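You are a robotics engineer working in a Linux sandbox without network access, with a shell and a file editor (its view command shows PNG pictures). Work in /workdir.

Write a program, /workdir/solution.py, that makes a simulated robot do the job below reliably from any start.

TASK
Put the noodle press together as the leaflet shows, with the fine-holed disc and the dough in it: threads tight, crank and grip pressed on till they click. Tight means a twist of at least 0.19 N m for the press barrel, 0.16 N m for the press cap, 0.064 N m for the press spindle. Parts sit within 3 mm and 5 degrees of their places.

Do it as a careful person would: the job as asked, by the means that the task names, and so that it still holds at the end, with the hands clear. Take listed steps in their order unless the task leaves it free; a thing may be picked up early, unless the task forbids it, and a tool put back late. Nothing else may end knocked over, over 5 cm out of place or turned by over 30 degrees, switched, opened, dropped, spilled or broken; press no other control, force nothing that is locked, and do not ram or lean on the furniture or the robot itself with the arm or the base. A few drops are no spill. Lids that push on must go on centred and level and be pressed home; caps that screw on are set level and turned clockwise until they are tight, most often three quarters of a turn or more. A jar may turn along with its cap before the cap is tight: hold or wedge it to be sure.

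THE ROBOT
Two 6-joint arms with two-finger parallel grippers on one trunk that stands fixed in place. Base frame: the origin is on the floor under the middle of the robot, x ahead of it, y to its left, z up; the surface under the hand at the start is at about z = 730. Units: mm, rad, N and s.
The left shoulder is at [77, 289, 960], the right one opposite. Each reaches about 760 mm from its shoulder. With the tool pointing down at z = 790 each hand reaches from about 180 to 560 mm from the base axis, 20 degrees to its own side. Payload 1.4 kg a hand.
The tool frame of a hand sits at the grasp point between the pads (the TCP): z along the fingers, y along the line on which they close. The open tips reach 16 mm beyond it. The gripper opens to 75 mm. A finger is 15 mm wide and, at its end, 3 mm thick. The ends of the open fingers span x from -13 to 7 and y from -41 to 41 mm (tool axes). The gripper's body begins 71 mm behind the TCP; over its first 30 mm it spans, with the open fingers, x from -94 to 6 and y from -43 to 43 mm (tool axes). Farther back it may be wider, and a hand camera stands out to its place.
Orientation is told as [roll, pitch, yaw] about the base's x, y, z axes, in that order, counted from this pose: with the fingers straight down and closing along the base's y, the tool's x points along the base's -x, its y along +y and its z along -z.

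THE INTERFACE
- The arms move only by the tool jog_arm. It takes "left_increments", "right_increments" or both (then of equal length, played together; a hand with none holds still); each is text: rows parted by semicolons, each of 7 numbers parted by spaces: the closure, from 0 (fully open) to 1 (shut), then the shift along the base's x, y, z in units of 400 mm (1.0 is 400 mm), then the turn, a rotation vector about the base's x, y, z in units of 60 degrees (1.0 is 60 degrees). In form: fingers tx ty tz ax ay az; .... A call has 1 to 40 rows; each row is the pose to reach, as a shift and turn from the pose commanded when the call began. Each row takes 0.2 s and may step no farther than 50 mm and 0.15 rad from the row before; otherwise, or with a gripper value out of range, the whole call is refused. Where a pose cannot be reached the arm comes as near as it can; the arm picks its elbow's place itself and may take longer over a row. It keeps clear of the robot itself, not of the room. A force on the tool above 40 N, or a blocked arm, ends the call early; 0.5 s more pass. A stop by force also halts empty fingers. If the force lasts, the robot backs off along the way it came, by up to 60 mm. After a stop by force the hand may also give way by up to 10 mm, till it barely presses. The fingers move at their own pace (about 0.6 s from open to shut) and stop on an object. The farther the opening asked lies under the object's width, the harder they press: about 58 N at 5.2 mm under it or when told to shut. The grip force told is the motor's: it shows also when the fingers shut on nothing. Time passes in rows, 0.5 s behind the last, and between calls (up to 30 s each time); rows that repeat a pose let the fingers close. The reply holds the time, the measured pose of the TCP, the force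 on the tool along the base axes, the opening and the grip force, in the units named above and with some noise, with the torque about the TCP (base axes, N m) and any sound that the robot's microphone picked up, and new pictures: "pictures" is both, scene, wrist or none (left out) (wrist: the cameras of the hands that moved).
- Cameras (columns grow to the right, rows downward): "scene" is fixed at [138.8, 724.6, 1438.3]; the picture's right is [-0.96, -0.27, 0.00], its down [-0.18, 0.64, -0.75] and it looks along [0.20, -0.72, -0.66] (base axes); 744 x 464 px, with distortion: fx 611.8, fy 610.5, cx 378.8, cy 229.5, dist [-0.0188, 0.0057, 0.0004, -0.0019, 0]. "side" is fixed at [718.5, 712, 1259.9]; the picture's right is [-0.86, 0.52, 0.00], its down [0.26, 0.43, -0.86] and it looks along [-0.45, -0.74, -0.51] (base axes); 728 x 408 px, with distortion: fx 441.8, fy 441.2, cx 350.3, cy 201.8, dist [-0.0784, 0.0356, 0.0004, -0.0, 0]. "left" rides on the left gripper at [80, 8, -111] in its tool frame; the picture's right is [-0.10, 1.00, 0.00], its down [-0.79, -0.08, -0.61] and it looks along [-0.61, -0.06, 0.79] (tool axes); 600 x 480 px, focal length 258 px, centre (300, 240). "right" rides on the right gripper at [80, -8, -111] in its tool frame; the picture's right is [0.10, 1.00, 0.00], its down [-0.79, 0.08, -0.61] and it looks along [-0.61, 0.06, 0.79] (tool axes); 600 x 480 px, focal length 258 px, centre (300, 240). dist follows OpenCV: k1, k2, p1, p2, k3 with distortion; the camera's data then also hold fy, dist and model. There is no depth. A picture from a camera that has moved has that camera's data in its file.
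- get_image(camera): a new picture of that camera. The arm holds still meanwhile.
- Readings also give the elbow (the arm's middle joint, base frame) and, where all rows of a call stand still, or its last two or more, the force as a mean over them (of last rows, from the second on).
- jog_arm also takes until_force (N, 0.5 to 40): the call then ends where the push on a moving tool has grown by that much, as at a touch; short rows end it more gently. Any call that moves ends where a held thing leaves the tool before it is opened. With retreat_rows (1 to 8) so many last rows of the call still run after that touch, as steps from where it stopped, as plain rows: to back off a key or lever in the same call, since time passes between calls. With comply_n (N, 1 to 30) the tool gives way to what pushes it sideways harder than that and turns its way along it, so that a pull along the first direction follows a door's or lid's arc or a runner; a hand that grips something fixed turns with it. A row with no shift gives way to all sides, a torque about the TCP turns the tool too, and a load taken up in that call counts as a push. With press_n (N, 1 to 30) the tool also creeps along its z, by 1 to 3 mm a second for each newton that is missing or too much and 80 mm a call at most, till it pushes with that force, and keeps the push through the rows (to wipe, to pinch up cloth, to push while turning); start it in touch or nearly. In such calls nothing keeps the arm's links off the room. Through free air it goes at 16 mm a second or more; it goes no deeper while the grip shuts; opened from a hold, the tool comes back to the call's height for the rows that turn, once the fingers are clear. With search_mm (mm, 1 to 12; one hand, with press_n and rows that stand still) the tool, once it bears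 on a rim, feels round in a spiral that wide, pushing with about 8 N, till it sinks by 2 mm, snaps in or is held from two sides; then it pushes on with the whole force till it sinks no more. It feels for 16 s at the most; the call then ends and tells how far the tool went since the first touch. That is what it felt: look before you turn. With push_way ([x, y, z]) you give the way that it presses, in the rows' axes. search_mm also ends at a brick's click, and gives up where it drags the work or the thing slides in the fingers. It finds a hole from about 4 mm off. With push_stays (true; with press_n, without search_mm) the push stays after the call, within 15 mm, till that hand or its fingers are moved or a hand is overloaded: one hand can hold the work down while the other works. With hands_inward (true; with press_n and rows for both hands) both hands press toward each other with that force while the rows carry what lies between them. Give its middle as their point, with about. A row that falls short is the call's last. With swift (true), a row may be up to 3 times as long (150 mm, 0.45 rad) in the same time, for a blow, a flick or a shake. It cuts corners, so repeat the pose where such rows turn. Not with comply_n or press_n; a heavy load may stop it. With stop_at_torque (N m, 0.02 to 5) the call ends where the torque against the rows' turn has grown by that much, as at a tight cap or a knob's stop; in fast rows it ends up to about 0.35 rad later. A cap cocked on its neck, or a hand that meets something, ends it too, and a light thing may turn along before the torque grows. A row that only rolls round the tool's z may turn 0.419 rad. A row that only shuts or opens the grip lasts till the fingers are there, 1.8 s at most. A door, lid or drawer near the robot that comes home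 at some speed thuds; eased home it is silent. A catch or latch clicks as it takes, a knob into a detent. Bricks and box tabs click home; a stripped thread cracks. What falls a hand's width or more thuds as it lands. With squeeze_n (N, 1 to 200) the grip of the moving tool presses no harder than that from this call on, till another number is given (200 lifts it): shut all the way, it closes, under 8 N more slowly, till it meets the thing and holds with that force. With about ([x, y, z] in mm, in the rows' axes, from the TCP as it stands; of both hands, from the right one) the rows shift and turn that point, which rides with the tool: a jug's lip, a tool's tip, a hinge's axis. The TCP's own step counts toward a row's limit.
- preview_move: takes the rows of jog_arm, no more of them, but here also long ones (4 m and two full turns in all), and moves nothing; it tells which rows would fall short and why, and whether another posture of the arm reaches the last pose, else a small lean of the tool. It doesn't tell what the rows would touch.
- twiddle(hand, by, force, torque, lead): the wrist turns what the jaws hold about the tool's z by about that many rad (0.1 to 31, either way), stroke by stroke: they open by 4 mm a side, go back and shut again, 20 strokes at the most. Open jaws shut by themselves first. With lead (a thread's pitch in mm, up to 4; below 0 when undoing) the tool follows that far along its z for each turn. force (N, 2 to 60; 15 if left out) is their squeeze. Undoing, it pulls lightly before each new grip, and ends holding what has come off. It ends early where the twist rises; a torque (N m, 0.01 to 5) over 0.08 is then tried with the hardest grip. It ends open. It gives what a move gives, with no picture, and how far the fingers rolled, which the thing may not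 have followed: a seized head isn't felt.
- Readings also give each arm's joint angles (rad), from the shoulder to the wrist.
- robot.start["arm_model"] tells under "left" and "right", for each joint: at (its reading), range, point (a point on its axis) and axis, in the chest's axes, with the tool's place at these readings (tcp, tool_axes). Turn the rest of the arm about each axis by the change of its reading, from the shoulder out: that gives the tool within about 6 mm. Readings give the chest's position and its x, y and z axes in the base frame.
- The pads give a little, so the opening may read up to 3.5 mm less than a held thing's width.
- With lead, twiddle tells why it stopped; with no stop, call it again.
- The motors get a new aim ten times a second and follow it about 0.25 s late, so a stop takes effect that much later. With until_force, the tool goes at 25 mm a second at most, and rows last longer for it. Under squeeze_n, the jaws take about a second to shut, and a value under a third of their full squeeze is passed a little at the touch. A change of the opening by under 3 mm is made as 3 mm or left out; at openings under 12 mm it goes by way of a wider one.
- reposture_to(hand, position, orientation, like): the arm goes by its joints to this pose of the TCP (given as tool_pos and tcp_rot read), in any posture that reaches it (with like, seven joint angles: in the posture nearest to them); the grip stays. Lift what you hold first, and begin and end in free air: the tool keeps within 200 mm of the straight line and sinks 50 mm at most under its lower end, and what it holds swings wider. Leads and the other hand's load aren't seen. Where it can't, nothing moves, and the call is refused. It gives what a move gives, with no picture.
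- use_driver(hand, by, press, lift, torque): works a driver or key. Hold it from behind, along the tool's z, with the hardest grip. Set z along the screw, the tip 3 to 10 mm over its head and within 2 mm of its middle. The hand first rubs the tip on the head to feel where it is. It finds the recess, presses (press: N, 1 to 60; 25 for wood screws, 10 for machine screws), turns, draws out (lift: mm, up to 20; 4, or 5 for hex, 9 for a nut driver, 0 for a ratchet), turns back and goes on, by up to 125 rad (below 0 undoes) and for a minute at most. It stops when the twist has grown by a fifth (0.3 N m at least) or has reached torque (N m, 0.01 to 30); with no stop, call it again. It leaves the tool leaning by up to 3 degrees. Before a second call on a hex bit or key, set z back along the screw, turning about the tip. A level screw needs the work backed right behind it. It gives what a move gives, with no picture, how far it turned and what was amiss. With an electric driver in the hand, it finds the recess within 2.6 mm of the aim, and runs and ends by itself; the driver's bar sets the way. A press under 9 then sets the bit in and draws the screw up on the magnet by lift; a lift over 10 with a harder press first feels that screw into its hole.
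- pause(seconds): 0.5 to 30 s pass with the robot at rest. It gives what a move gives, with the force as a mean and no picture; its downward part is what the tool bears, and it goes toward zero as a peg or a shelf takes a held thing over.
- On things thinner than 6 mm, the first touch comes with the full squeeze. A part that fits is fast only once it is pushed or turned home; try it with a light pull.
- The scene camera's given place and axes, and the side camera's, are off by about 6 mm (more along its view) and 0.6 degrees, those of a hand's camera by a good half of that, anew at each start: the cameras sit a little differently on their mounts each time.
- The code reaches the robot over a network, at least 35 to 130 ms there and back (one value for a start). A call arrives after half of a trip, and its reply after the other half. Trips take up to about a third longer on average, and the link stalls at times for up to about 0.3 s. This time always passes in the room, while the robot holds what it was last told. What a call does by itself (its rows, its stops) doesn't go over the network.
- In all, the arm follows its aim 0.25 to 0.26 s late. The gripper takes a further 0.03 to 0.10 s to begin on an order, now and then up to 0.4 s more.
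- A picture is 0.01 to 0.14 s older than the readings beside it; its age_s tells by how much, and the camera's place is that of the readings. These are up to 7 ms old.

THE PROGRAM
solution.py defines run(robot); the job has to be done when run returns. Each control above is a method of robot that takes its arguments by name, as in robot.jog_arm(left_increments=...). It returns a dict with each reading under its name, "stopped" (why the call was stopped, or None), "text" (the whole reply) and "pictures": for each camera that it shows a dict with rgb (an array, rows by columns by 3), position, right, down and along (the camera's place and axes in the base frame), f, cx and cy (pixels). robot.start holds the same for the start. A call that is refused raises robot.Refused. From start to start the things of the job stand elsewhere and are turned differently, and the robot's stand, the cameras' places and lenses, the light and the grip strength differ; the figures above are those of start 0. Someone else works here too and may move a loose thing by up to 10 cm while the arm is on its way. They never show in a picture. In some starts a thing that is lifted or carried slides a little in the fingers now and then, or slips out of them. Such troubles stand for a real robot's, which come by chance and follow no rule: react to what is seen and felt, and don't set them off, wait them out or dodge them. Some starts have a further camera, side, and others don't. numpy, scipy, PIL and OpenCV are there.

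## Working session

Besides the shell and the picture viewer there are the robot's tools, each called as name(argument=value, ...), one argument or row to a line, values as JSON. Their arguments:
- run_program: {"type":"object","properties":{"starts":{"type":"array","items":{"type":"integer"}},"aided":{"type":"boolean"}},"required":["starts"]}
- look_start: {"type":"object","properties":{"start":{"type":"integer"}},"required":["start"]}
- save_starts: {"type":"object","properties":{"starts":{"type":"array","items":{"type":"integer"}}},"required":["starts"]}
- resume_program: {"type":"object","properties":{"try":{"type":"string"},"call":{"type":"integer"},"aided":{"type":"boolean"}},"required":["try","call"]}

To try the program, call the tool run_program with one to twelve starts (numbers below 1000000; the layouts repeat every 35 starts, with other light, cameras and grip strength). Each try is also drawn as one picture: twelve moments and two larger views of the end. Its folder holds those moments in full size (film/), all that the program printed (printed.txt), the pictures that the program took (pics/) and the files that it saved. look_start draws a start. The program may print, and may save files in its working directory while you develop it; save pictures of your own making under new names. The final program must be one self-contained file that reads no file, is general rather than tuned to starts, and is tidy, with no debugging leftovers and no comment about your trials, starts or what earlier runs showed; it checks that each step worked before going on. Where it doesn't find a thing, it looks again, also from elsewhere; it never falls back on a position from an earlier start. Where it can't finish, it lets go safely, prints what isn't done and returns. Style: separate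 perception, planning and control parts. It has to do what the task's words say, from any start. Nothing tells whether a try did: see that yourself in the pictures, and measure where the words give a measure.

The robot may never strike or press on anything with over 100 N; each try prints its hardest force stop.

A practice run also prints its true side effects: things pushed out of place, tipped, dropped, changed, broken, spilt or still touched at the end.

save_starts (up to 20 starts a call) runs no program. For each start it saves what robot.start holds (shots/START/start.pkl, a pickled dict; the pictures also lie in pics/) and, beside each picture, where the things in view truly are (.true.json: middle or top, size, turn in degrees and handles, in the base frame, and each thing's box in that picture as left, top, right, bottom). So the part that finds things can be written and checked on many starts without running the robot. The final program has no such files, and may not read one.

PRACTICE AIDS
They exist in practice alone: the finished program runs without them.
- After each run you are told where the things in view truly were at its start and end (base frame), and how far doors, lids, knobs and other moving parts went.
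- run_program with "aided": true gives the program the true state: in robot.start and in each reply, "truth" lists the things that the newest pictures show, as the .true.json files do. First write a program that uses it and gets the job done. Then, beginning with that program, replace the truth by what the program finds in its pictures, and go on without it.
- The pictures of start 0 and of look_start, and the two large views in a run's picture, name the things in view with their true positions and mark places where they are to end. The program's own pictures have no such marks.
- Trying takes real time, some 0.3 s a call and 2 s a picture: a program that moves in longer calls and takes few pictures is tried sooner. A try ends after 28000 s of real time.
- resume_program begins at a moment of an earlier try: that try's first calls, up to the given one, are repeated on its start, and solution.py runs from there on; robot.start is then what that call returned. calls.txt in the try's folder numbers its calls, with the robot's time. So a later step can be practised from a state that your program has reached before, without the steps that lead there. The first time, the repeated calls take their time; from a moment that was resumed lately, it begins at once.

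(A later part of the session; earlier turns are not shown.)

```bash
cd /workdir; cat src/50_hand* src/60_mover* src/62_scout*
```

```text
# =============================================================================
# Control: moving one hand
# =============================================================================

class Hand:
    """An arm with its gripper and camera, moved in terms of where the tool truly is.

    Friction makes each joint rest a dead band behind its command; lead is how far the command is ahead
    of the joint, and play the way that the joint moved last.
    """

    DEAD_BAND = np.array([5, 15.5, 9.5, 12, 7.5, 8.5]) * 1e-3
    STIFFNESS = np.array([75, 75, 75, 20, 20, 20.0])
    IDLE, RUN_UP = 7e-4, 0.018
    ROW_SHIFT, ROW_TURN, MOST_ROWS = 45.0, 0.14, 40

    def __init__(self, robot, side, calibration):
        self.robot, self.side, self.calibration = robot, side, calibration
        self.chain = calibration.chains[side]
        self.lead, self.play = np.zeros(6), np.zeros(6)
        self.closure, self.hold, self.cargo = 0.0, None, None
        self.read(robot.start)

    def read(self, reply):
        self.reply = reply
        self.q = np.array(reply[self.side + "_joint angles"])[Chain.MOVING]
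        finer = self.chain.ik(read_pose(reply, self.side))
        if np.all(np.abs(finer - self.q) < 0.01):
            self.q = (self.q + finer) / 2
        self.opening, self.pinch = reply[self.side + "_grip_width"], reply[self.side + "_gripper_force"]
        self.force = np.array(reply[self.side + "_ft_force"])
        self.torque = np.array(reply[self.side + "_wrist_torque"])

    @property
    def joints(self):
        return self.q + self.calibration.bend(self.side, self.q, self.play)

    @property
    def pose(self):
        return self.chain.fk(self.joints)

    @property
    def posture(self):
        return Posture(self.joints, self.opening, self.cargo)

    def shot(self):
        picture = self.robot.get_image(camera=self.side)["pictures"][self.side]
        shot = Shot(self.side, picture, self.q, self.play, self.opening)
        shot.mask_hand(self.calibration.mount(self.side))
        self.calibration.locate(shot)
        shot.mask_platform()
        return shot

    def jog(self, commands, closure=None, **options):
        """Sends commanded poses (as the motors read them), one a row."""
        self.closure = self.closure if closure is None else closure
        start = self.chain.fk(self.q + self.lead)
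        rows = np.c_[np.full(len(commands), self.closure), (commands[:, :3, 3] - start[:3, 3]) / 400,
                     turn_vector(commands[:, :3, :3] @ start[:3, :3].T) / np.radians(60)]
        text = ";".join(" ".join("%.6f" % value for value in row) for row in rows)
        reply = self.robot.jog_arm(**{self.side + "_increments": text, "pictures": "none", **options})
        self.read(reply)
        return reply

    def stay(self, rows, closure=None, **options):
        """Rows that stand still, for the fingers or for pressing."""
        return self.jog(np.tile(self.chain.fk(self.q + self.lead), (rows, 1, 1)), closure, **options)

    def follow(self, path, closure=None, rest=0, touch=False, **options):
        """Goes through true joint angles, one a row. Returns the last reply; early, if it was stopped.

        With touch, what the joints fall short by counts as pressing on something and not as sag.
        """
        path = list(path)
        limits = np.array([self.ROW_SHIFT, self.ROW_TURN]) * (3 if options.get("swift") else 1)
        while True:
            true, q, lead, play, run = self.joints, self.q, self.lead, self.play, np.zeros(6)
            commands = [self.chain.fk(q + lead)]
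            while path and len(commands) < self.MOST_ROWS - 6 - rest:
                target = path.pop(0)
                moving = np.abs(target - true) > self.IDLE
                way = np.where(moving, np.sign(target - true), play)
                run = np.where(way == play, run, 0) + moving * np.abs(target - true)
                true, play = np.where(moving, target, true), way
                q = np.where(moving, true - self.calibration.bend(self.side, true, play), q)
                lead = np.where(moving, play * self.DEAD_BAND, lead)
                command = self.chain.fk(q + lead)
                count = int(max(np.divide(gap(commands[-1], command), limits))) + 1
                commands += list(blend(commands[-1], command, np.arange(1, count + 1) / count))
            extra = {} if not path else {"pictures": "none"}
            reply = self.jog(np.array(commands[1:] + commands[-1:] * (0 if path else rest)), closure, **{**options, **extra})
            self.play, self.lead = play, lead + q - self.q
            if not touch:
                self.lead = np.where(run > 0.008, lead, np.clip(self.lead, -1.4 * self.DEAD_BAND, 1.4 * self.DEAD_BAND))
            if reply["stopped"] or "out of reach" in reply["text"]:
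                self.lead = np.zeros(6)
                return reply
            if not path:
                return reply

    def line(self, target, speed=30.0, start=None):
        """Joint angles on the straight way to a pose, speed mm apart at most."""
        start = self.pose if start is None else start
        distance, angle = gap(start, target)
        count = int(max(distance, 300 * angle) / speed) + 1
        return self.chain.ik(blend(start, target, np.arange(1, count + 1) / count))

    def move(self, target, speed=30.0, **options):
        return self.follow(self.line(target, speed), **options)

    def settle(self, target, point=np.zeros(3), within=0.6, tries=3):
        """Brings a point of the tool's frame exactly to where the target pose has it, from above.

        Small steps stick and slip, so every joint takes a short run-up each time.
        """
        goal = self.chain.ik(target)
        travel = goal - self.chain.ik(shifted(target, 9 * Z))
        way = np.where(travel < 0, -1.0, 1.0)
        run = way * np.maximum(np.abs(travel), self.RUN_UP)
        for attempt in range(tries):
            self.follow([(self.joints + goal - run) / 2] * (gap(self.pose, target)[0] > 15) + [goal - run] * 2
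                        + [goal - run * share for share in (2 / 3, 1 / 3, 0)])
            miss = (place(self.pose, point[None]) - place(target, point[None]))[0]
            if np.hypot(miss[0], miss[1]) < within * (1 + 0.1 * attempt) and abs(miss[2]) < 3 * within:
                break
        return miss

    def set_jaws(self, opening, squeeze=200.0, rows=2):
        return self.stay(rows, 1 - opening / FULL_OPENING, squeeze_n=squeeze)

    def swing(self, centre, angle, sink=0.0, stride=0.2, **options):
        """Turns the tool by an angle about the upright line through centre, and lowers it meanwhile."""
        start = self.pose
        shares = np.linspace(0, 1, int(abs(angle) / stride) + 2)
        tools = np.array([shifted(turned(start, share * angle * Z, centre), -share * sink * Z) for share in shares])
        return self.follow(self.chain.ik(tools), swift=True, **options)

    def push(self, anchor, force, point):
        """Lets the arm, whose motors would rest at anchor, bear on what it touches with a force at a point."""
        torques = self.chain.torques(self.joints, force, point)
        command = anchor + torques / self.STIFFNESS + np.clip(torques / 0.3, -1, 1) * self.DEAD_BAND
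        start = self.q + self.lead
        count = int(np.abs(command - start).max() / 0.03) + 2
        reply = self.jog(self.chain.fk(np.vstack([np.linspace(start, command, count + 1)[1:], command])))
        self.lead = np.zeros(6) if reply["stopped"] else command - self.q
        return reply

    def relax(self):
        """Commands the joints to where they are, so that the arm bears on nothing."""
        return self.push(self.q, np.zeros(3), np.zeros(3))
# =============================================================================
# Control: moving through the room, taking parts up and setting them down
# =============================================================================

class Trouble(Exception):
    """Something did not go as planned."""


class Moved(Trouble):
    """A thing was found a little way off its place, so that the hand needs a new plan."""


@dataclass
class Cargo(Thing):
    """A part in a hand (its pose is in the tool's frame), the grasp by which it was taken, and how it lay."""

    name: str
    grasp: np.ndarray
    origin: Thing


class Mover:
    """Moves the hands through the room, and parts with them."""

    def __init__(self, robot, calibration, room, planner):
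        self.room, self.planner = room, planner
        self.hands = {side: Hand(robot, side, calibration) for side in SIDES}

    @staticmethod
    def check(hand):
        """Raises Trouble if the hand's last move did not come to its end."""
        stopped = hand.reply["stopped"] or ("out of reach" if "out of reach" in hand.reply["text"] else None)
        if stopped and "left the tool" in stopped:
            hand.cargo = None
        if stopped:
            raise Trouble("the %s hand was stopped (%s)" % (hand.side, stopped))

    def move(self, hand, tool, speed, **options):
        """Takes the hand straight to a pose nearby."""
        path = hand.line(tool, speed)
        if hand.chain.room(path).min() < 0:
            raise Trouble("the %s hand cannot go straight on" % hand.side)
        hand.follow(path, **options)
        self.check(hand)

    def way_to(self, hand, tool, opening=None):
        """Joint angles on a free way to a pose, or None; an empty hand is to take the opening meanwhile."""
        self.room.postures = {side: each.posture for side, each in self.hands.items()}
        if opening is not None:
            self.room.postures[hand.side].opening = max(opening, hand.opening)
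        return self.room.route(hand.side, hand.chain.ik(tool))

    def travel(self, hand, tool, opening=None, path=None):
        """Takes the hand to a pose on a free way."""
        path = self.way_to(hand, tool, opening) if path is None else path
        if path is None:
            raise Trouble("there is no free way for the %s hand" % hand.side)
        hand.follow(path, None if opening is None else 1 - opening / FULL_OPENING)
        self.check(hand)

    def draw_off(self, hand, tool):
        """Takes the hand straight toward a pose, as far as the arm can go."""
        path = hand.line(tool, 8)
        path = path[np.cumprod(hand.chain.room(path) > 0.04) > 0]
        if len(path) and hand.follow(path)["stopped"]:
            self.check(hand)

    def park(self, *sides):
        for side in sides:
            hand = self.hands[side]
            tool = hand.chain.fk(self.planner.parked[side].q)
            if gap(hand.pose, tool)[0] > 20:
                self.travel(hand, tool)

    def approach(self, hand, name, part, hold, grasp):
        """Brings the open hand round a part, after a last look at it."""
        thing = self.room.things[name]
        expected, middle = thing.pose, thing.middle
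        self.travel(hand, withdrawn(expected @ grasp, self.planner.STAND_OFF), hold.jaws)
        belief = refit(thing, [hand.shot()])
        if belief.match < 0.5:
            raise Trouble("the %s is not where it was" % name)
        thing.pose = belief.pose
        if np.linalg.norm(thing.middle - middle) > 16:
            raise Moved("the %s has moved" % name)
        tool = (unspun(thing.pose, expected) if part.round else thing.pose) @ grasp
        self.move(hand, withdrawn(tool, 22), 15)
        hand.hold = hold
        self.move(hand, shifted(tool, -hold.dig * Z), 6, touch=hold.dig > 0)

    def grip(self, hand, name, part, hold, grasp):
        self.approach(hand, name, part, hold, grasp)
        hand.set_jaws(hold.width - part.give if part.give else 0, part.squeeze, 6)
        if not -4.4 - part.give < hand.opening - hold.width < 2 or hand.pinch < 1.2:
            raise Trouble("the jaws closed to %.0f mm on the %s" % (hand.opening, name))

    def pick(self, name, transfer):
        hand, part, things = self.hands[transfer.side], PARTS[name], self.room.things
        self.grip(hand, name, part, transfer.hold, transfer.grasp)
        seen = things[name].pose
        held, shape = inverse(hand.pose) @ seen, SHAPES[name]
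        held[1, 3] -= (held @ transfer.grasp)[1, 3]
        if part.give:
            shape = shape.squashed(held[1, :3], (hand.opening + 0.5) / transfer.hold.width)
        hand.cargo = Cargo(shape, held, name, transfer.grasp, things.pop(name))
        rest = getattr(hand.cargo.origin, "rest", None)
        if rest and rest.support:
            things[name + "'s support"] = Thing(SHAPES[rest.support], seen @ pose(-rest.height * Z))
        self.move(hand, shifted(hand.pose, part.rise * Z), 8)
        self.look_in_hand(hand)
        return hand

    @staticmethod
    def look_in_hand(hand):
        """Finds how the cargo sits in the fingers."""
        belief, shots = held_belief(hand.pose, hand.cargo, 3.0), [hand.shot()]
        scan_shape(belief, shots, slide_steps(7.5))
        fit_shapes([belief], shots, (5, 3, 2))
        hand.cargo.pose = inverse(hand.pose) @ belief.pose

    def let_go(self, hand, opening=None):
        """Opens the hand and draws it away."""
        hand.set_jaws(opening or hand.hold.jaws)
        hand.hold = hand.cargo = None
        self.draw_off(hand, withdrawn(hand.pose, self.planner.STAND_OFF))

    def set_down(self, hand, thing, release):
        """Sets the hand's cargo down to lie as thing; release is the tool's pose there if nothing has slid."""
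        cargo = hand.cargo
        self.travel(hand, shifted(release @ inverse(cargo.pose @ cargo.grasp), PARTS[cargo.name].rise * Z))
        self.look_in_hand(hand)
        self.move(hand, shifted(release @ inverse(cargo.pose @ cargo.grasp), -3 * Z), 5, touch=True)
        self.room.things[cargo.name] = thing
        self.let_go(hand)

    def fetch(self, name, ends):
        """Takes a part up so that it can go to one of the end stands, if need be after setting it down anew."""
        for _ in range(6):
            transfers = self.planner.transfers(name, ends) or self.planner.transfers(name, ends, tuple(self.room.things))
            if not transfers:
                raise Trouble("no hand can bring the %s to its place" % name)
            self.park(other_side(transfers[0].side))
            try:
                hand = self.pick(name, transfers[0])
            except Moved:
                continue
            if len(transfers) == 1:
                return hand, transfers[0]
            self.set_down(hand, Thing(SHAPES[name], transfers[0].goal), transfers[0].release)
        raise Trouble("the %s does not come to lie well" % name)

    def shift(self, name, ends):
        """Moves a part to one of the end stands."""
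        hand, transfer = self.fetch(name, ends)
        self.set_down(hand, Thing(hand.cargo.origin.shape, transfer.goal), transfer.release)

    def put_back(self, hand):
        """Lifts the cargo clear of everything and lays it where it was taken from."""
        cargo, things = hand.cargo, self.room.things
        points = place(hand.pose @ cargo.pose, cargo.shape.corners)
        lifts = [lift for lift in (15, 40, 65) if all(self.room.from_thing(thing, points + lift * Z, 0.0) > 8 for thing in things.values())]
        self.draw_off(hand, shifted(hand.pose, min(lifts, default=65) * Z))
        self.set_down(hand, cargo.origin, cargo.origin.pose @ cargo.grasp)
        if getattr(cargo.origin, "rest", None) and cargo.origin.rest.support:
            del things[cargo.name + "'s support"]

    def free_hands(self):
        """Lets go of what the hands grip, puts back what they carry, and parks them."""
        for hand in sorted(self.hands.values(), key=lambda hand: hand.cargo is not None):
            hand.relax()
            try:
                if hand.cargo:
                    self.put_back(hand)
                else:
                    if hand.hold:
                        self.let_go(hand)
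                    self.park(hand.side)
            except Trouble as trouble:
                print("While freeing the hands: %s." % trouble)
            if hand.hold:
                self.let_go(hand)
        try:
            self.park(*SIDES)
        except Trouble:
            self.park(*SIDES[::-1])
# =============================================================================
# Control: looking round
# =============================================================================

class Scout:
    """Takes the hand cameras to where they show things, and keeps the room's list of things true."""

    def __init__(self, mover, calibration):
        self.mover, self.calibration, self.room = mover, calibration, mover.room

    def first_survey(self):
        """Takes pictures all over the workplace and calibrates the arms by them."""
        def glide(hand, q):
            hand.follow(self.room.steps(hand.side, [hand.joints, q], 36))
            self.mover.check(hand)

        calibration, hands, parked = self.calibration, self.mover.hands, self.mover.planner.parked
        glide(hands["left"], parked["left"].q)
        for side in SIDES[::-1]:
            for tool in survey_poses(hands[side].chain, side):
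                glide(hands[side], hands[side].chain.ik(tool))
                calibration.add(hands[side].shot())
            glide(hands[side], parked[side].q)
            calibration.measure_fingers(side)
        calibration.guess_board()
        agreeing = calibration.solve((60, 40, 25, 15, 8, 5, 3, 2, 2))
        if min(agreeing.values()) < 100:
            raise Trouble("the board is not to be seen")
        return calibration.shots

    def survey(self):
        """Takes pictures all over the workplace, each time from somewhat other places."""
        shots, room = [], self.room
        for side in SIDES:
            hand = self.mover.hands[side]
            for tool in survey_poses(hand.chain, side):
                tools = nudged(tool, room.random.normal(0, [20, 20, 15, 0.06, 0.06, 0.12], (20, 6)))
                q = hand.chain.ik(tools)
                good = (room.clearance(side, Posture(q), others=self.mover.hands[other_side(side)].posture) > 2 * room.WIDE) & (strain(q) < 9)
                if good.any():
                    self.mover.travel(hand, tools[good.argmax()], FULL_OPENING)
                    shots.append(hand.shot())
            self.mover.park(side)
        return shots

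    def take_stock(self, shots, names):
        """Finds the named parts in shots and enters them in the room. Returns the names not found."""
        things = self.room.things
        bare = "barrel" in names
        names = [name for name in names if name not in things or not still_there(things[name], shots)]
        if not names:
            return []
        spares = ["spare disc %d" % k for k in range(3) if "disc" in names]
        wanted = ["press" if name == "ring" and not bare else name for name in names] + ["disc"] * len(spares[1:])
        sightings = find_parts(self.calibration.board_pose, shots, wanted, [things[name] for name in things if name not in names + spares])
        discs = [sighting for sighting in sightings if sighting.name == "disc"]
        holes = [max(hole_count(disc.pose, shot) for shot in nearest_shots(disc, shots, 2)) for disc in discs]
        found = dict(zip(spares, discs))
        if max(holes, default=0) >= 18:
            found["disc"] = found.pop(spares[np.argmax(holes)])
        for name in set(spares + names) - {"ring"}:
            things.pop(name, None)
        for sighting in sightings:
            if sighting.name == "barrel" and knurl_lead(sighting.pose, nearest_shots(sighting, shots, 4)) < 0:
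                sighting.pose = end_for_end(sighting)
            if sighting.name == "dough" and sighting.pose[2, 2] < -0.1:
                sighting.pose = end_for_end(sighting)
            if sighting.name in ("ring", "press"):
                found["ring"] = Thing(things.get("ring", sighting).shape, sighting.pose)
            elif sighting.name != "disc":
                found[sighting.name] = sighting
        things.update(found)
        return [name for name in names if name not in found]

    def look_at(self, point, size, sides, dip, across=None):
        """A near picture of what lies within size of a point, by one of these hands; the other one stays where it is."""
        hands = self.mover.hands
        for _, side, tool in viewpoints(self.room, point, size, {side: hands[other_side(side)].posture for side in sides}, dip, across):
            path = self.mover.way_to(hands[side], tool, FULL_OPENING)
            if path is not None:
                self.mover.travel(hands[side], tool, FULL_OPENING, path)
                return hands[side].shot()
        raise Trouble("no hand can look at %s" % np.rint(point))
```

```bash
cd /workdir; cat src/25_fit* src/34_follow* src/15_shapes*
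```

```text
# =============================================================================
# Perception: fitting shapes to the edges in pictures
# =============================================================================

@dataclass
class Belief:
    """Where a shape is thought to be; spread is the doubt in shift and turn along the axes of pivot."""

    shape: Shape
    pose: np.ndarray
    spread: np.ndarray
    pivot: np.ndarray = None
    match: float = 0.0
    seen: float = 0.0
    doubt: np.ndarray = None
    step: np.ndarray = field(default_factory=lambda: np.zeros(6))

    def __post_init__(self):
        self.spread = np.array(self.spread, float)
        self.pivot = self.pose if self.pivot is None else self.pivot
        self.offset = inverse(self.pivot) @ self.pose

    def advance(self, step):
        self.step = self.step + step
        self.pose = nudged(self.pivot, self.step) @ self.offset


def edge_contrast(hue, shade, outline):
    """How much the slopes of warmth and light look like an edge; at an outline the colour should cool outward."""
    return np.where(outline, np.hypot(np.where(hue < 0, hue, 0.3 * hue), 0.5 * shade), np.hypot(0.5 * hue, shade))


class EdgeTrace:
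    """A shape's edges in one shot, and the picture's edges that lie near them."""

    CHOICES = 4

    def __init__(self, belief, shot, camera, screens):
        eye = place(inverse(belief.pose), camera[None, :3, 3])[0]
        pitch = np.clip(3.0 * np.linalg.norm(eye - belief.shape.middle) / shot.focal, 1.0, 4.0)
        points, normals, outline = belief.shape.edges(eye, pitch)
        points, normals = place(belief.pose, points), normals @ belief.pose[:3, :3].T
        pixels = shot.project(points, camera)
        across = unit(shot.project(points + 0.1 * normals, camera) - pixels)
        fore = shot.before_fingers(points)
        keep = (fore | shot.sees(pixels)) & ((points - camera[:3, 3]) @ camera[:3, 2] > 20)
        for shape, where in screens:
            local = place(inverse(where), np.vstack([camera[:3, 3], points[keep]]))
            ways = local[1:] - local[0]
            keep[keep] = ~shape.blocks(np.tile(local[0], (len(ways), 1)), unit(ways), np.linalg.norm(ways, axis=1) - 1)
        self.share = keep.mean() if len(keep) else 0.0
        self.points, self.pixels, self.across, self.outline = points[keep], pixels[keep], across[keep], outline[keep]
        self.on_finger = ~shot.sees(self.pixels)

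    def find_edges(self, shot, reach):
        steps = np.arange(-reach - 1, reach + 1.1, 0.5)
        line = self.pixels[:, None] + steps[:, None] * self.across[:, None]
        along = self.across[:, None, ::-1] * [-1, 1]
        colours = np.mean([sample(shot.tones[0], line + k * along) for k in (-1.3, 0, 1.3)], 0)
        light = colours.mean(-1)
        scale = ndimage.uniform_filter1d(light, 7, axis=1) + 0.25
        contrast = edge_contrast(np.gradient(colours[..., 0] - colours[..., 2], 0.5, axis=1) / scale,
                                 np.gradient(light, 0.5, axis=1) / scale, self.outline[:, None])
        peaks = np.zeros_like(contrast)
        inner = contrast[:, 1:-1]
        peaks[:, 1:-1] = inner * (inner >= contrast[:, :-2]) * (inner > contrast[:, 2:])
        peaks *= np.where(self.on_finger[:, None], np.gradient(light, axis=1) < 0, shot.sees(line))
        best = np.argsort(-peaks, 1)[:, :self.CHOICES]
        strength = np.take_along_axis(peaks, best, 1) ** 2
        self.strength = strength / (strength + np.where(self.outline, 0.08, 0.05)[:, None] ** 2)
        self.offsets = steps[0] + 0.5 * np.stack([peak_offset(contrast, index) for index in best.T], 1)

    def slopes(self, shot, camera, pivot):
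        """How far each point moves across its edge (pixels) for a shift and turn of the shape about pivot."""
        local = (self.points - camera[:3, 3]) @ camera[:3, :3]
        pull = np.c_[self.across, -np.sum(self.across * local[:, :2], 1) / local[:, 2]] * (shot.focal / local[:, 2:])
        pull = pull @ camera[:3, :3].T
        return np.c_[pull @ pivot[:3, :3], np.cross(self.points - pivot[:3, 3], pull) @ pivot[:3, :3]]

    def agreement(self, moved, blur):
        """For each point: how surely an edge lies near it, and how far off (pixels)."""
        apart = self.offsets - moved[:, None]
        likely = self.strength * np.exp(-0.5 * (apart / blur) ** 2)
        total = likely.sum(1)
        return total / (total + 0.15), np.sum(likely * apart, 1) / (total + 1e-9)


def scan_shape(belief, shots, steps, screens=()):
    """Moves a belief by the one of these steps (n, 6) that lays its outline best on the pictures' edges."""
    motions = nudged(belief.pivot, steps) @ inverse(belief.pivot)
    scores = -np.sum((steps / (belief.spread + 1e-7)) ** 2, 1) / 8
    for shot in shots:
        trace = EdgeTrace(belief, shot, shot.camera, screens)
        use = np.flatnonzero(trace.outline & ~trace.on_finger)
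        use = use[::len(use) // 120 + 1]
        pixels = shot.project(place(motions, trace.points[use]))
        slopes = sample(shot.slopes, pixels).reshape(pixels.shape[:2] + (2, 2))
        contrast = edge_contrast(*np.einsum("npkd,pd->knp", slopes, trace.across[use]), True) ** 2
        inner, outer = (sample(shot.materials, pixels + side * 3 * trace.across[use]) for side in (-1, 1))
        bordering = (inner - outer) @ [0.5, 0.5, 0, -0.5]
        scores += np.where(shot.sees(pixels), contrast / (contrast + 0.06 ** 2) + bordering, 0.6).sum(1)
    belief.advance(steps[scores.argmax()])


def level_steps(reach, stride, spins=(0.0,)):
    """Steps on a level grid, each with every spin."""
    line = np.arange(-(reach // stride), reach // stride + 1) * stride
    return np.array([(x, y, 0, 0, 0, spin) for x in line for y in line if np.hypot(x, y) <= reach for spin in spins])


def fit_shapes(beliefs, shots, reaches=(7, 3, 2), screens=(), shakes=None):
    """Moves the beliefs till their edges lie on those in the shots.

    shakes gives each shot's doubt (mm) about its camera's place; screens are (shape, pose) that hide
    things. Each belief gets its match (share of its edges found), seen (share of them in view) and doubt.
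    """
    shakes = np.zeros(len(shots)) if shakes is None else np.broadcast_to(shakes, len(shots))
    spread = np.concatenate([b.spread for b in beliefs] + [np.repeat([1.0, 0.004], 3) * s for s in shakes]) + 1e-7
    state = np.zeros(len(spread))
    first_shot = 6 * len(beliefs)
    for reach in reaches:
        traces = []
        for k, shot in enumerate(shots):
            camera = nudged(shot.camera, state[first_shot + 6 * k:][:6])
            for i, belief in enumerate(beliefs):
                others = list(screens) + [(b.shape, b.pose) for b in beliefs if b is not belief]
                trace = EdgeTrace(belief, shot, camera, others)
                if len(trace.points):
                    trace.find_edges(shot, reach)
                    slopes = np.c_[trace.slopes(shot, camera, nudged(belief.pivot, belief.step)), -trace.slopes(shot, camera, camera)]
                    traces.append((belief, trace, slopes, np.r_[6 * i:6 * i + 6, first_shot + 6 * k + np.arange(6)]))
        step = np.zeros(len(spread))
        for blur in np.geomspace(reach / 2, max(0.5, reach / 7), 8):
            normal, pull = np.diag(spread ** -2.0), -(state + step) / spread ** 2
            for _, trace, slopes, index in traces:
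                sure, apart = trace.agreement(slopes @ step[index], blur)
                weights = sure * np.where(trace.outline, 1.0, 0.5) / (1.5 ** 2 + blur ** 2)
                normal[np.ix_(index, index)] += slopes.T @ (slopes * weights[:, None])
                pull[index] += slopes.T @ (weights * apart)
            step += np.linalg.solve(normal * spread * spread[:, None], pull * spread) * spread
        state += step
        for i, belief in enumerate(beliefs):
            belief.advance(step[6 * i:6 * i + 6])
    covariance = np.linalg.inv(normal * spread * spread[:, None]) * spread * spread[:, None]
    for i, belief in enumerate(beliefs):
        mine = [(trace, trace.agreement(slopes @ step[index], 0.7)[0]) for b, trace, slopes, index in traces if b is belief]
        weights = np.concatenate([np.where(trace.outline, 1.0, 0.3) for trace, _ in mine] + [[1e-6]])
        belief.match = float(weights @ np.concatenate([sure for _, sure in mine] + [[0]]) / weights.sum() / 0.87)
        belief.seen = max([trace.share for trace, _ in mine], default=0.0)
        belief.doubt = np.sqrt(np.diag(covariance)[6 * i:6 * i + 6])
    return [nudged(shot.camera, state[first_shot + 6 * k:][:6]) for k, shot in enumerate(shots)]
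# =============================================================================
# Perception: keeping track of things from near
# =============================================================================

def refit(thing, shots, reaches=(12, 32)):
    """A belief about a resting thing that may have shifted, and perhaps turned a little."""
    tilt = 0.05 if getattr(thing, "tilted", False) else 0.008
    best = None
    for reach in reaches:
        belief = resting_belief(thing, reach / 2, tilt=tilt)
        scan_shape(belief, shots, level_steps(reach, 1.5, (-0.08, -0.04, 0, 0.04, 0.08)))
        fit_shapes([belief], shots, (5, 3, 2), shakes=0.7 * (len(shots) > 1))
        if best is None or belief.match > best.match + 0.08:
            best = belief
        if best.match > 0.65:
            break
    return best


def still_there(thing, shots):
    """Whether the shots show a resting thing about where it was; if so its pose is brought up to date."""
    shots = nearest_shots(thing, shots, 4)
    belief = refit(thing, shots, (9,))
    if belief.match > 0.6:
        thing.pose = belief.pose
    return belief.match > 0.6


def held_belief(tool, cargo, slide):
    """A belief about what a hand holds: centred by the jaws, free to slide and swing between them."""
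    return Belief(cargo.shape, tool @ cargo.pose, [slide, slide / 3, slide, 0.005 * slide, 0.025 * slide, 0.005 * slide],
                  tool @ pose(8 * Z))


def slide_steps(reach):
    """Steps by which a held thing may have slid and swung between the jaws."""
    line = np.arange(-reach, reach + 0.1, 1.5)
    return np.array([(x, 0, z, 0, swing, 0) for x in line for z in line for swing in line * 0.025])


def press_belief(ring, height, shift):
    """A belief about the press that lets it lean a little about its axis at a height."""
    return Belief(ring.shape, ring.pose, [shift, shift, 1 + shift / 4, 0.008, 0.008, 0.01 * shift], ring.pose @ pose(height * Z))


def find_press(press, shot, height, screens=()):
    """A belief about the press from one shot, which may show it well off its place."""
    belief = press_belief(press, height, 8)
    scan_shape(belief, [shot], level_steps(21, 1.5, (-0.08, -0.04, 0, 0.04, 0.08)), screens)
    fit_shapes([belief], [shot], (5, 3, 2), screens)
    return belief


def register(shot, thing, reach, screens=()):
    """Corrects a shot's camera so that it shows a thing where it is taken to be."""
    view = pose(thing.middle, turn_onto(Z, thing.middle - shot.camera[:3, 3]))
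    belief = Belief(thing.shape, thing.pose, [reach / 2, reach / 2, 5, 0.02, 0.02, 0.02], view)
    scan_shape(belief, [shot], level_steps(reach, 1.5), screens)
    fit_shapes([belief], [shot], (5, 3, 2), screens)
    shot.correct(thing.pose @ inverse(belief.pose))


def levelled(where, height):
    """The pose that stands upright and has the same point on its axis at a height."""
    return pose(place(where, height * Z[None])[0] - height * Z, turn(heading(where[:3, 0]) * Z))


class Watch:
    """Follows a held part and the press's mouth in two pictures at a time.

    One is the carrying hand's own. The other hand stands still at the side; the press shows where its camera is.
    """

    def __init__(self, cargo, press, mouth):
        self.cargo, self.press, self.mouth = cargo, press, mouth
        self.side_camera = None

    def update(self, own, side, anew):
        """Refits both, anew or from the last look. Tells whether the pictures show them."""
        cargo, press = held_belief(own.tool, self.cargo, 3.0 if anew else 1.2), self.press
        if anew:
            screens = [(cargo.shape, cargo.pose)]
            press = find_press(press, own, self.mouth, screens)
            side.mask_other_hand(own.tool, own.opening)
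            register(side, Thing(press.shape, press.pose), 24, screens)
            side.mask_other_hand(own.tool, own.opening)
            scan_shape(cargo, [own, side], slide_steps(9))
        else:
            side.correct(self.side_camera @ inverse(side.camera))
            side.mask_other_hand(own.tool, own.opening)
        press = press_belief(press, self.mouth, 2.5)
        cameras = fit_shapes([cargo, press], [own, side], (6, 3, 2), shakes=[0, 2])
        if min(cargo.match, press.match) < 0.5:
            return False
        self.cargo.pose, self.press.pose = inverse(own.tool) @ cargo.pose, levelled(press.pose, self.mouth)
        self.side_camera = self.press.pose @ inverse(press.pose) @ cameras[1]
        return True
# =============================================================================
# Shapes of the parts and of the hand
# =============================================================================

class Lathe:
    """A body of revolution about z, from its section: (radius, z) corners, anticlockwise."""

    GRID, RIM = 0.25, 12.0

    def __init__(self, section, at=np.eye(4)):
        self.section, self.at = np.array(section, float), at
        a, b = self.section, np.roll(self.section, -1, 0)
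        self.origin = np.array([0.0, a[:, 1].min() - self.RIM])
        self.span = a.max(0) + self.RIM - self.origin
        r, z = np.meshgrid(*[np.arange(0, s + self.GRID, self.GRID) for s in self.span], indexing="ij")
        cells = np.stack([np.maximum(r, 1e-3), z], -1) + self.origin
        nearest, inside = np.full(r.shape, np.inf), np.zeros(r.shape, bool)
        for p, q in zip(a, b):
            if p[0] == 0 and q[0] == 0:
                continue
            share = np.clip((cells - p) @ (q - p) / ((q - p) @ (q - p)), 0, 1)
            nearest = np.minimum(nearest, np.linalg.norm(cells - p - share[..., None] * (q - p), axis=-1))
            if p[1] != q[1]:
                crossing = p[0] + (cells[..., 1] - p[1]) * (q[0] - p[0]) / (q[1] - p[1])
                inside ^= ((p[1] > cells[..., 1]) != (q[1] > cells[..., 1])) & (cells[..., 0] < crossing)
        self.table = np.where(inside, -nearest, nearest).astype(np.float32)

    def distance(self, points):
        cell = np.stack([np.hypot(points[..., 0], points[..., 1]), points[..., 2]], -1) - self.origin
        near = np.clip(cell, 0, self.span)
        i, j = np.moveaxis(np.rint(near / self.GRID - 1e-3).astype(int), -1, 0)
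        return self.table[i, j] + np.linalg.norm(cell - near, axis=-1)

    def edges(self, eye, step):
        """Points and tangents on the creases and on the outline seen from eye."""
        points, tangents = [], []
        for before, corner, after in zip(np.roll(self.section, 1, 0), self.section, np.roll(self.section, -1, 0)):
            if corner[0] > 0:
                angles = np.linspace(0, 2 * np.pi, max(12, int(2 * np.pi * corner[0] / step)), endpoint=False)
                points.append(corner[0] * level(angles) + corner[1] * Z)
                tangents.append(level(angles + np.pi / 2))
            dr, dz = after - corner
            if dz <= 0:
                continue
            cosine = (corner[0] + dr / dz * (eye[2] - corner[1])) / (np.hypot(eye[0], eye[1]) + 1e-9)
            if abs(cosine) < 1:
                count = max(1, int(np.hypot(dr, dz) / step))
                shares = ((np.arange(count) + 0.5) / count)[:, None]
                for sign in (-1, 1):
                    out = level(heading(eye) + sign * np.arccos(cosine))
                    points.append((corner[0] + shares * dr) * out + (corner[1] + shares * dz) * Z)
                    tangents.append(np.tile(unit(dr * out + dz * Z), (count, 1)))
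        return np.vstack(points), np.vstack(tangents)

    def corners(self):
        """Rings of points round the corners of the section, and between those that lie far apart."""
        ring = level(np.linspace(0, 2 * np.pi, 12, endpoint=False))
        section = np.vstack([np.linspace(a, b, 1 + int(abs(b[1] - a[1]) / 25), endpoint=False)
                             for a, b in zip(self.section, np.roll(self.section, -1, 0))])
        return np.vstack([r * ring + z * Z for r, z in section if r > 0])


class Block:
    """A box between two corners."""

    def __init__(self, low, high, at=np.eye(4)):
        self.low, self.high, self.at = np.array(low, float), np.array(high, float), at

    def distance(self, points):
        over = np.maximum(self.low - points, points - self.high)
        return np.linalg.norm(np.maximum(over, 0), axis=-1) + np.minimum(over.max(-1), 0)

    def corners(self):
        return np.array([np.where(pick, self.high, self.low) for pick in np.ndindex(2, 2, 2)])

    def edges(self, eye, step):
        points, tangents = [], []
        for axis, way in enumerate(np.eye(3)):
            length = self.high[axis] - self.low[axis]
            count = max(2, int(length / step))
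            for corner in self.corners():
                if corner[axis] == self.low[axis]:
                    points.append(corner + np.outer((np.arange(count) + 0.5) / count * length, way))
                    tangents.append(np.tile(way, (count, 1)))
        return np.vstack(points), np.vstack(tangents)


class Shape:
    """A thing's form: the union of some solids, less some holes."""

    def __init__(self, *solids, holes=()):
        self.solids, self.holes = solids, holes
        self.corners = np.vstack([place(solid.at, solid.corners()) for solid in solids])
        self.middle = (self.corners.min(0) + self.corners.max(0)) / 2
        self.radius = np.linalg.norm(self.corners - self.middle, axis=1).max()

    def joined(self, other, where):
        """This shape together with another one, whose pose is given in this one's frame."""
        solids = [copy(solid) for solid in other.solids]
        for solid in solids:
            solid.at = where @ solid.at
        return Shape(*self.solids, *solids, holes=self.holes)

    def squashed(self, way, share):
        """This shape, pressed to a share of its width along a direction."""
        solids = [copy(solid) for solid in self.solids]
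        for solid in solids:
            solid.at = pose(rotation=np.eye(3) + (share - 1) * np.outer(way, way)) @ solid.at
        return Shape(*solids)

    def distance(self, points):
        """Signed distance of points in the shape's own frame."""
        def to(solid):
            return solid.distance((points - solid.at[:3, 3]) @ np.linalg.inv(solid.at[:3, :3]).T)

        out = np.min([to(solid) for solid in self.solids], 0)
        for hole in self.holes:
            out = np.maximum(out, -to(hole))
        return out

    @cached_property
    def probes(self):
        """Points spread through the shape, and points in a shell round it."""
        stride = max(2.5, self.radius / 12)
        cells = np.stack(np.meshgrid(*[np.arange(a - 12, b + 12, stride) for a, b in zip(self.corners.min(0), self.corners.max(0))]), -1).reshape(-1, 3)
        cells += np.random.default_rng(0).uniform(0, stride, cells.shape)
        distance, planes = self.distance(cells), ConvexHull(self.corners).equations
        inner, shell = cells[distance < 0], cells[(distance > 3) & (distance < 9) & ((cells @ planes[:, :3].T + planes[:, 3]).max(1) > 3)]
        return inner[::len(inner) // 200 + 1], shell[::len(shell) // 200 + 1]

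    def blocks(self, starts, ways, lengths):
        """Which of the rays pass through the shape within their lengths."""
        hit = np.zeros(len(starts), bool)
        middle = np.sum((self.middle - starts) * ways, 1)
        along = np.maximum(0, middle - self.radius)
        last = np.minimum(lengths, middle + self.radius)
        live = np.flatnonzero(along < last)
        while len(live):
            room = self.distance(starts[live] + along[live, None] * ways[live])
            hit[live[room < -0.2]] = True
            along[live] += np.maximum(room, 0.8)
            live = live[(room >= -0.2) & (along[live] < last[live])]
        return hit

    def edges(self, eye, step):
        """Edges in sight from eye: points, their normals across the view, and whether on the outline.

        On the outline the normal points away from the shape.
        """
        points, tangents = [], []
        for solid in self.solids + tuple(self.holes):
            p, t = solid.edges(place(np.linalg.inv(solid.at), eye[None])[0], step)
            points.append(place(solid.at, p))
            tangents.append(t @ solid.at[:3, :3].T)
        points, tangents = np.vstack(points), np.vstack(tangents)
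        ways = unit(eye - points)
        seen = np.abs(self.distance(points)) < 0.4
        seen &= ~self.blocks(points + 0.5 * ways, ways, np.inf)
        points, ways = points[seen], ways[seen]
        normals = unit(np.cross(tangents[seen], ways))
        eyes = np.tile(eye, (len(points), 1))
        covered = [self.blocks(eyes, unit(points + sign * 0.7 * normals - eye), np.inf) for sign in (1, -1)]
        normals[covered[0] & ~covered[1]] *= -1
        return points, normals, covered[0] != covered[1]


@dataclass
class Thing:
    shape: Shape
    pose: np.ndarray

    @property
    def middle(self):
        return place(self.pose, self.shape.middle[None])[0]


BOARD_TOP, TABLE_TOP = 742.0, 730.0
BOARD_HALF = np.array([180.0, 430.0])
ALONG_X = pose(rotation=turn(np.pi / 2 * Y))

# Each part's frame has its origin in the middle of its underside and z up, as the leaflet draws it.
SHAPES = {
    "ring": Shape(Lathe([(19, 0), (29.3, 0), (30.5, 1.3), (30.5, 19), (26.8, 19), (25.3, 16.5), (25.3, 5.5), (19, 5.5)]),
                  Block([29, -5.5, 5], [46, 5.5, 14]),
                  Lathe([(0, 46), (7.5, 46), (9.5, 60), (9.5, 121), (7, 131), (0, 131)], pose([0, 0, 9.5]) @ ALONG_X)),
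    "disc": Shape(Lathe([(0, 0), (24.5, 0), (24.5, 2.3), (0, 2.3)])),
    "barrel": Shape(Lathe([(22, 0), (25, 0), (25, 110), (23.7, 110), (22, 107)])),
    "dough": Shape(Lathe([(0, 0), (18.3, 0), (20.5, 2.5), (20.5, 79.5), (18.3, 82), (0, 82)])),
    "piston": Shape(Lathe([(0, 0), (20, 0), (21.3, 1.5), (21.3, 11.5), (8, 11.5), (8, 24), (0, 24)])),
    "cap": Shape(Lathe([(25.5, 0), (28.6, 0), (28.6, 12), (27, 15), (11.8, 15), (11.8, 30), (7.2, 30), (5.6, 27), (5.6, 11), (25.5, 11)])),
    "spindle": Shape(Lathe([(0, 0), (5, 0), (5, 97), (10.6, 97), (10.6, 109), (0, 109)]),
                     Block([-4.5, -4.5, 109], [4.5, 4.5, 119])),
    "post": Shape(Lathe([(0, 0), (12.5, 0), (12.5, 10), (0, 10)])),
    "bar": Shape(Block([-13, -3.5, 0], [55, 3.5, 8])),
    "block": Shape(Block([-16, -16, 0], [16, 16, 35])),
    "crank": Shape(Block([-9.5, -9.5, 0], [9.5, 9.5, 10.5]), Block([9, -5.8, 0], [59.5, 5.8, 6]),
                   Lathe([(0, 6), (4, 6), (4, 25), (2.7, 28), (0, 28)], pose([53, 0, 0])),
                   holes=[Block([-4.9, -4.9, -0.01], [4.9, 4.9, 10.51])]),
    "grip": Shape(Lathe([(4.5, 0), (8, 0), (10.3, 3), (10.3, 21.5), (11.2, 29), (6.8, 35), (0, 35), (0, 23), (4.5, 23)])),
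}
SHAPES["press"] = SHAPES["ring"].joined(SHAPES["barrel"], pose(7.3 * Z))
```

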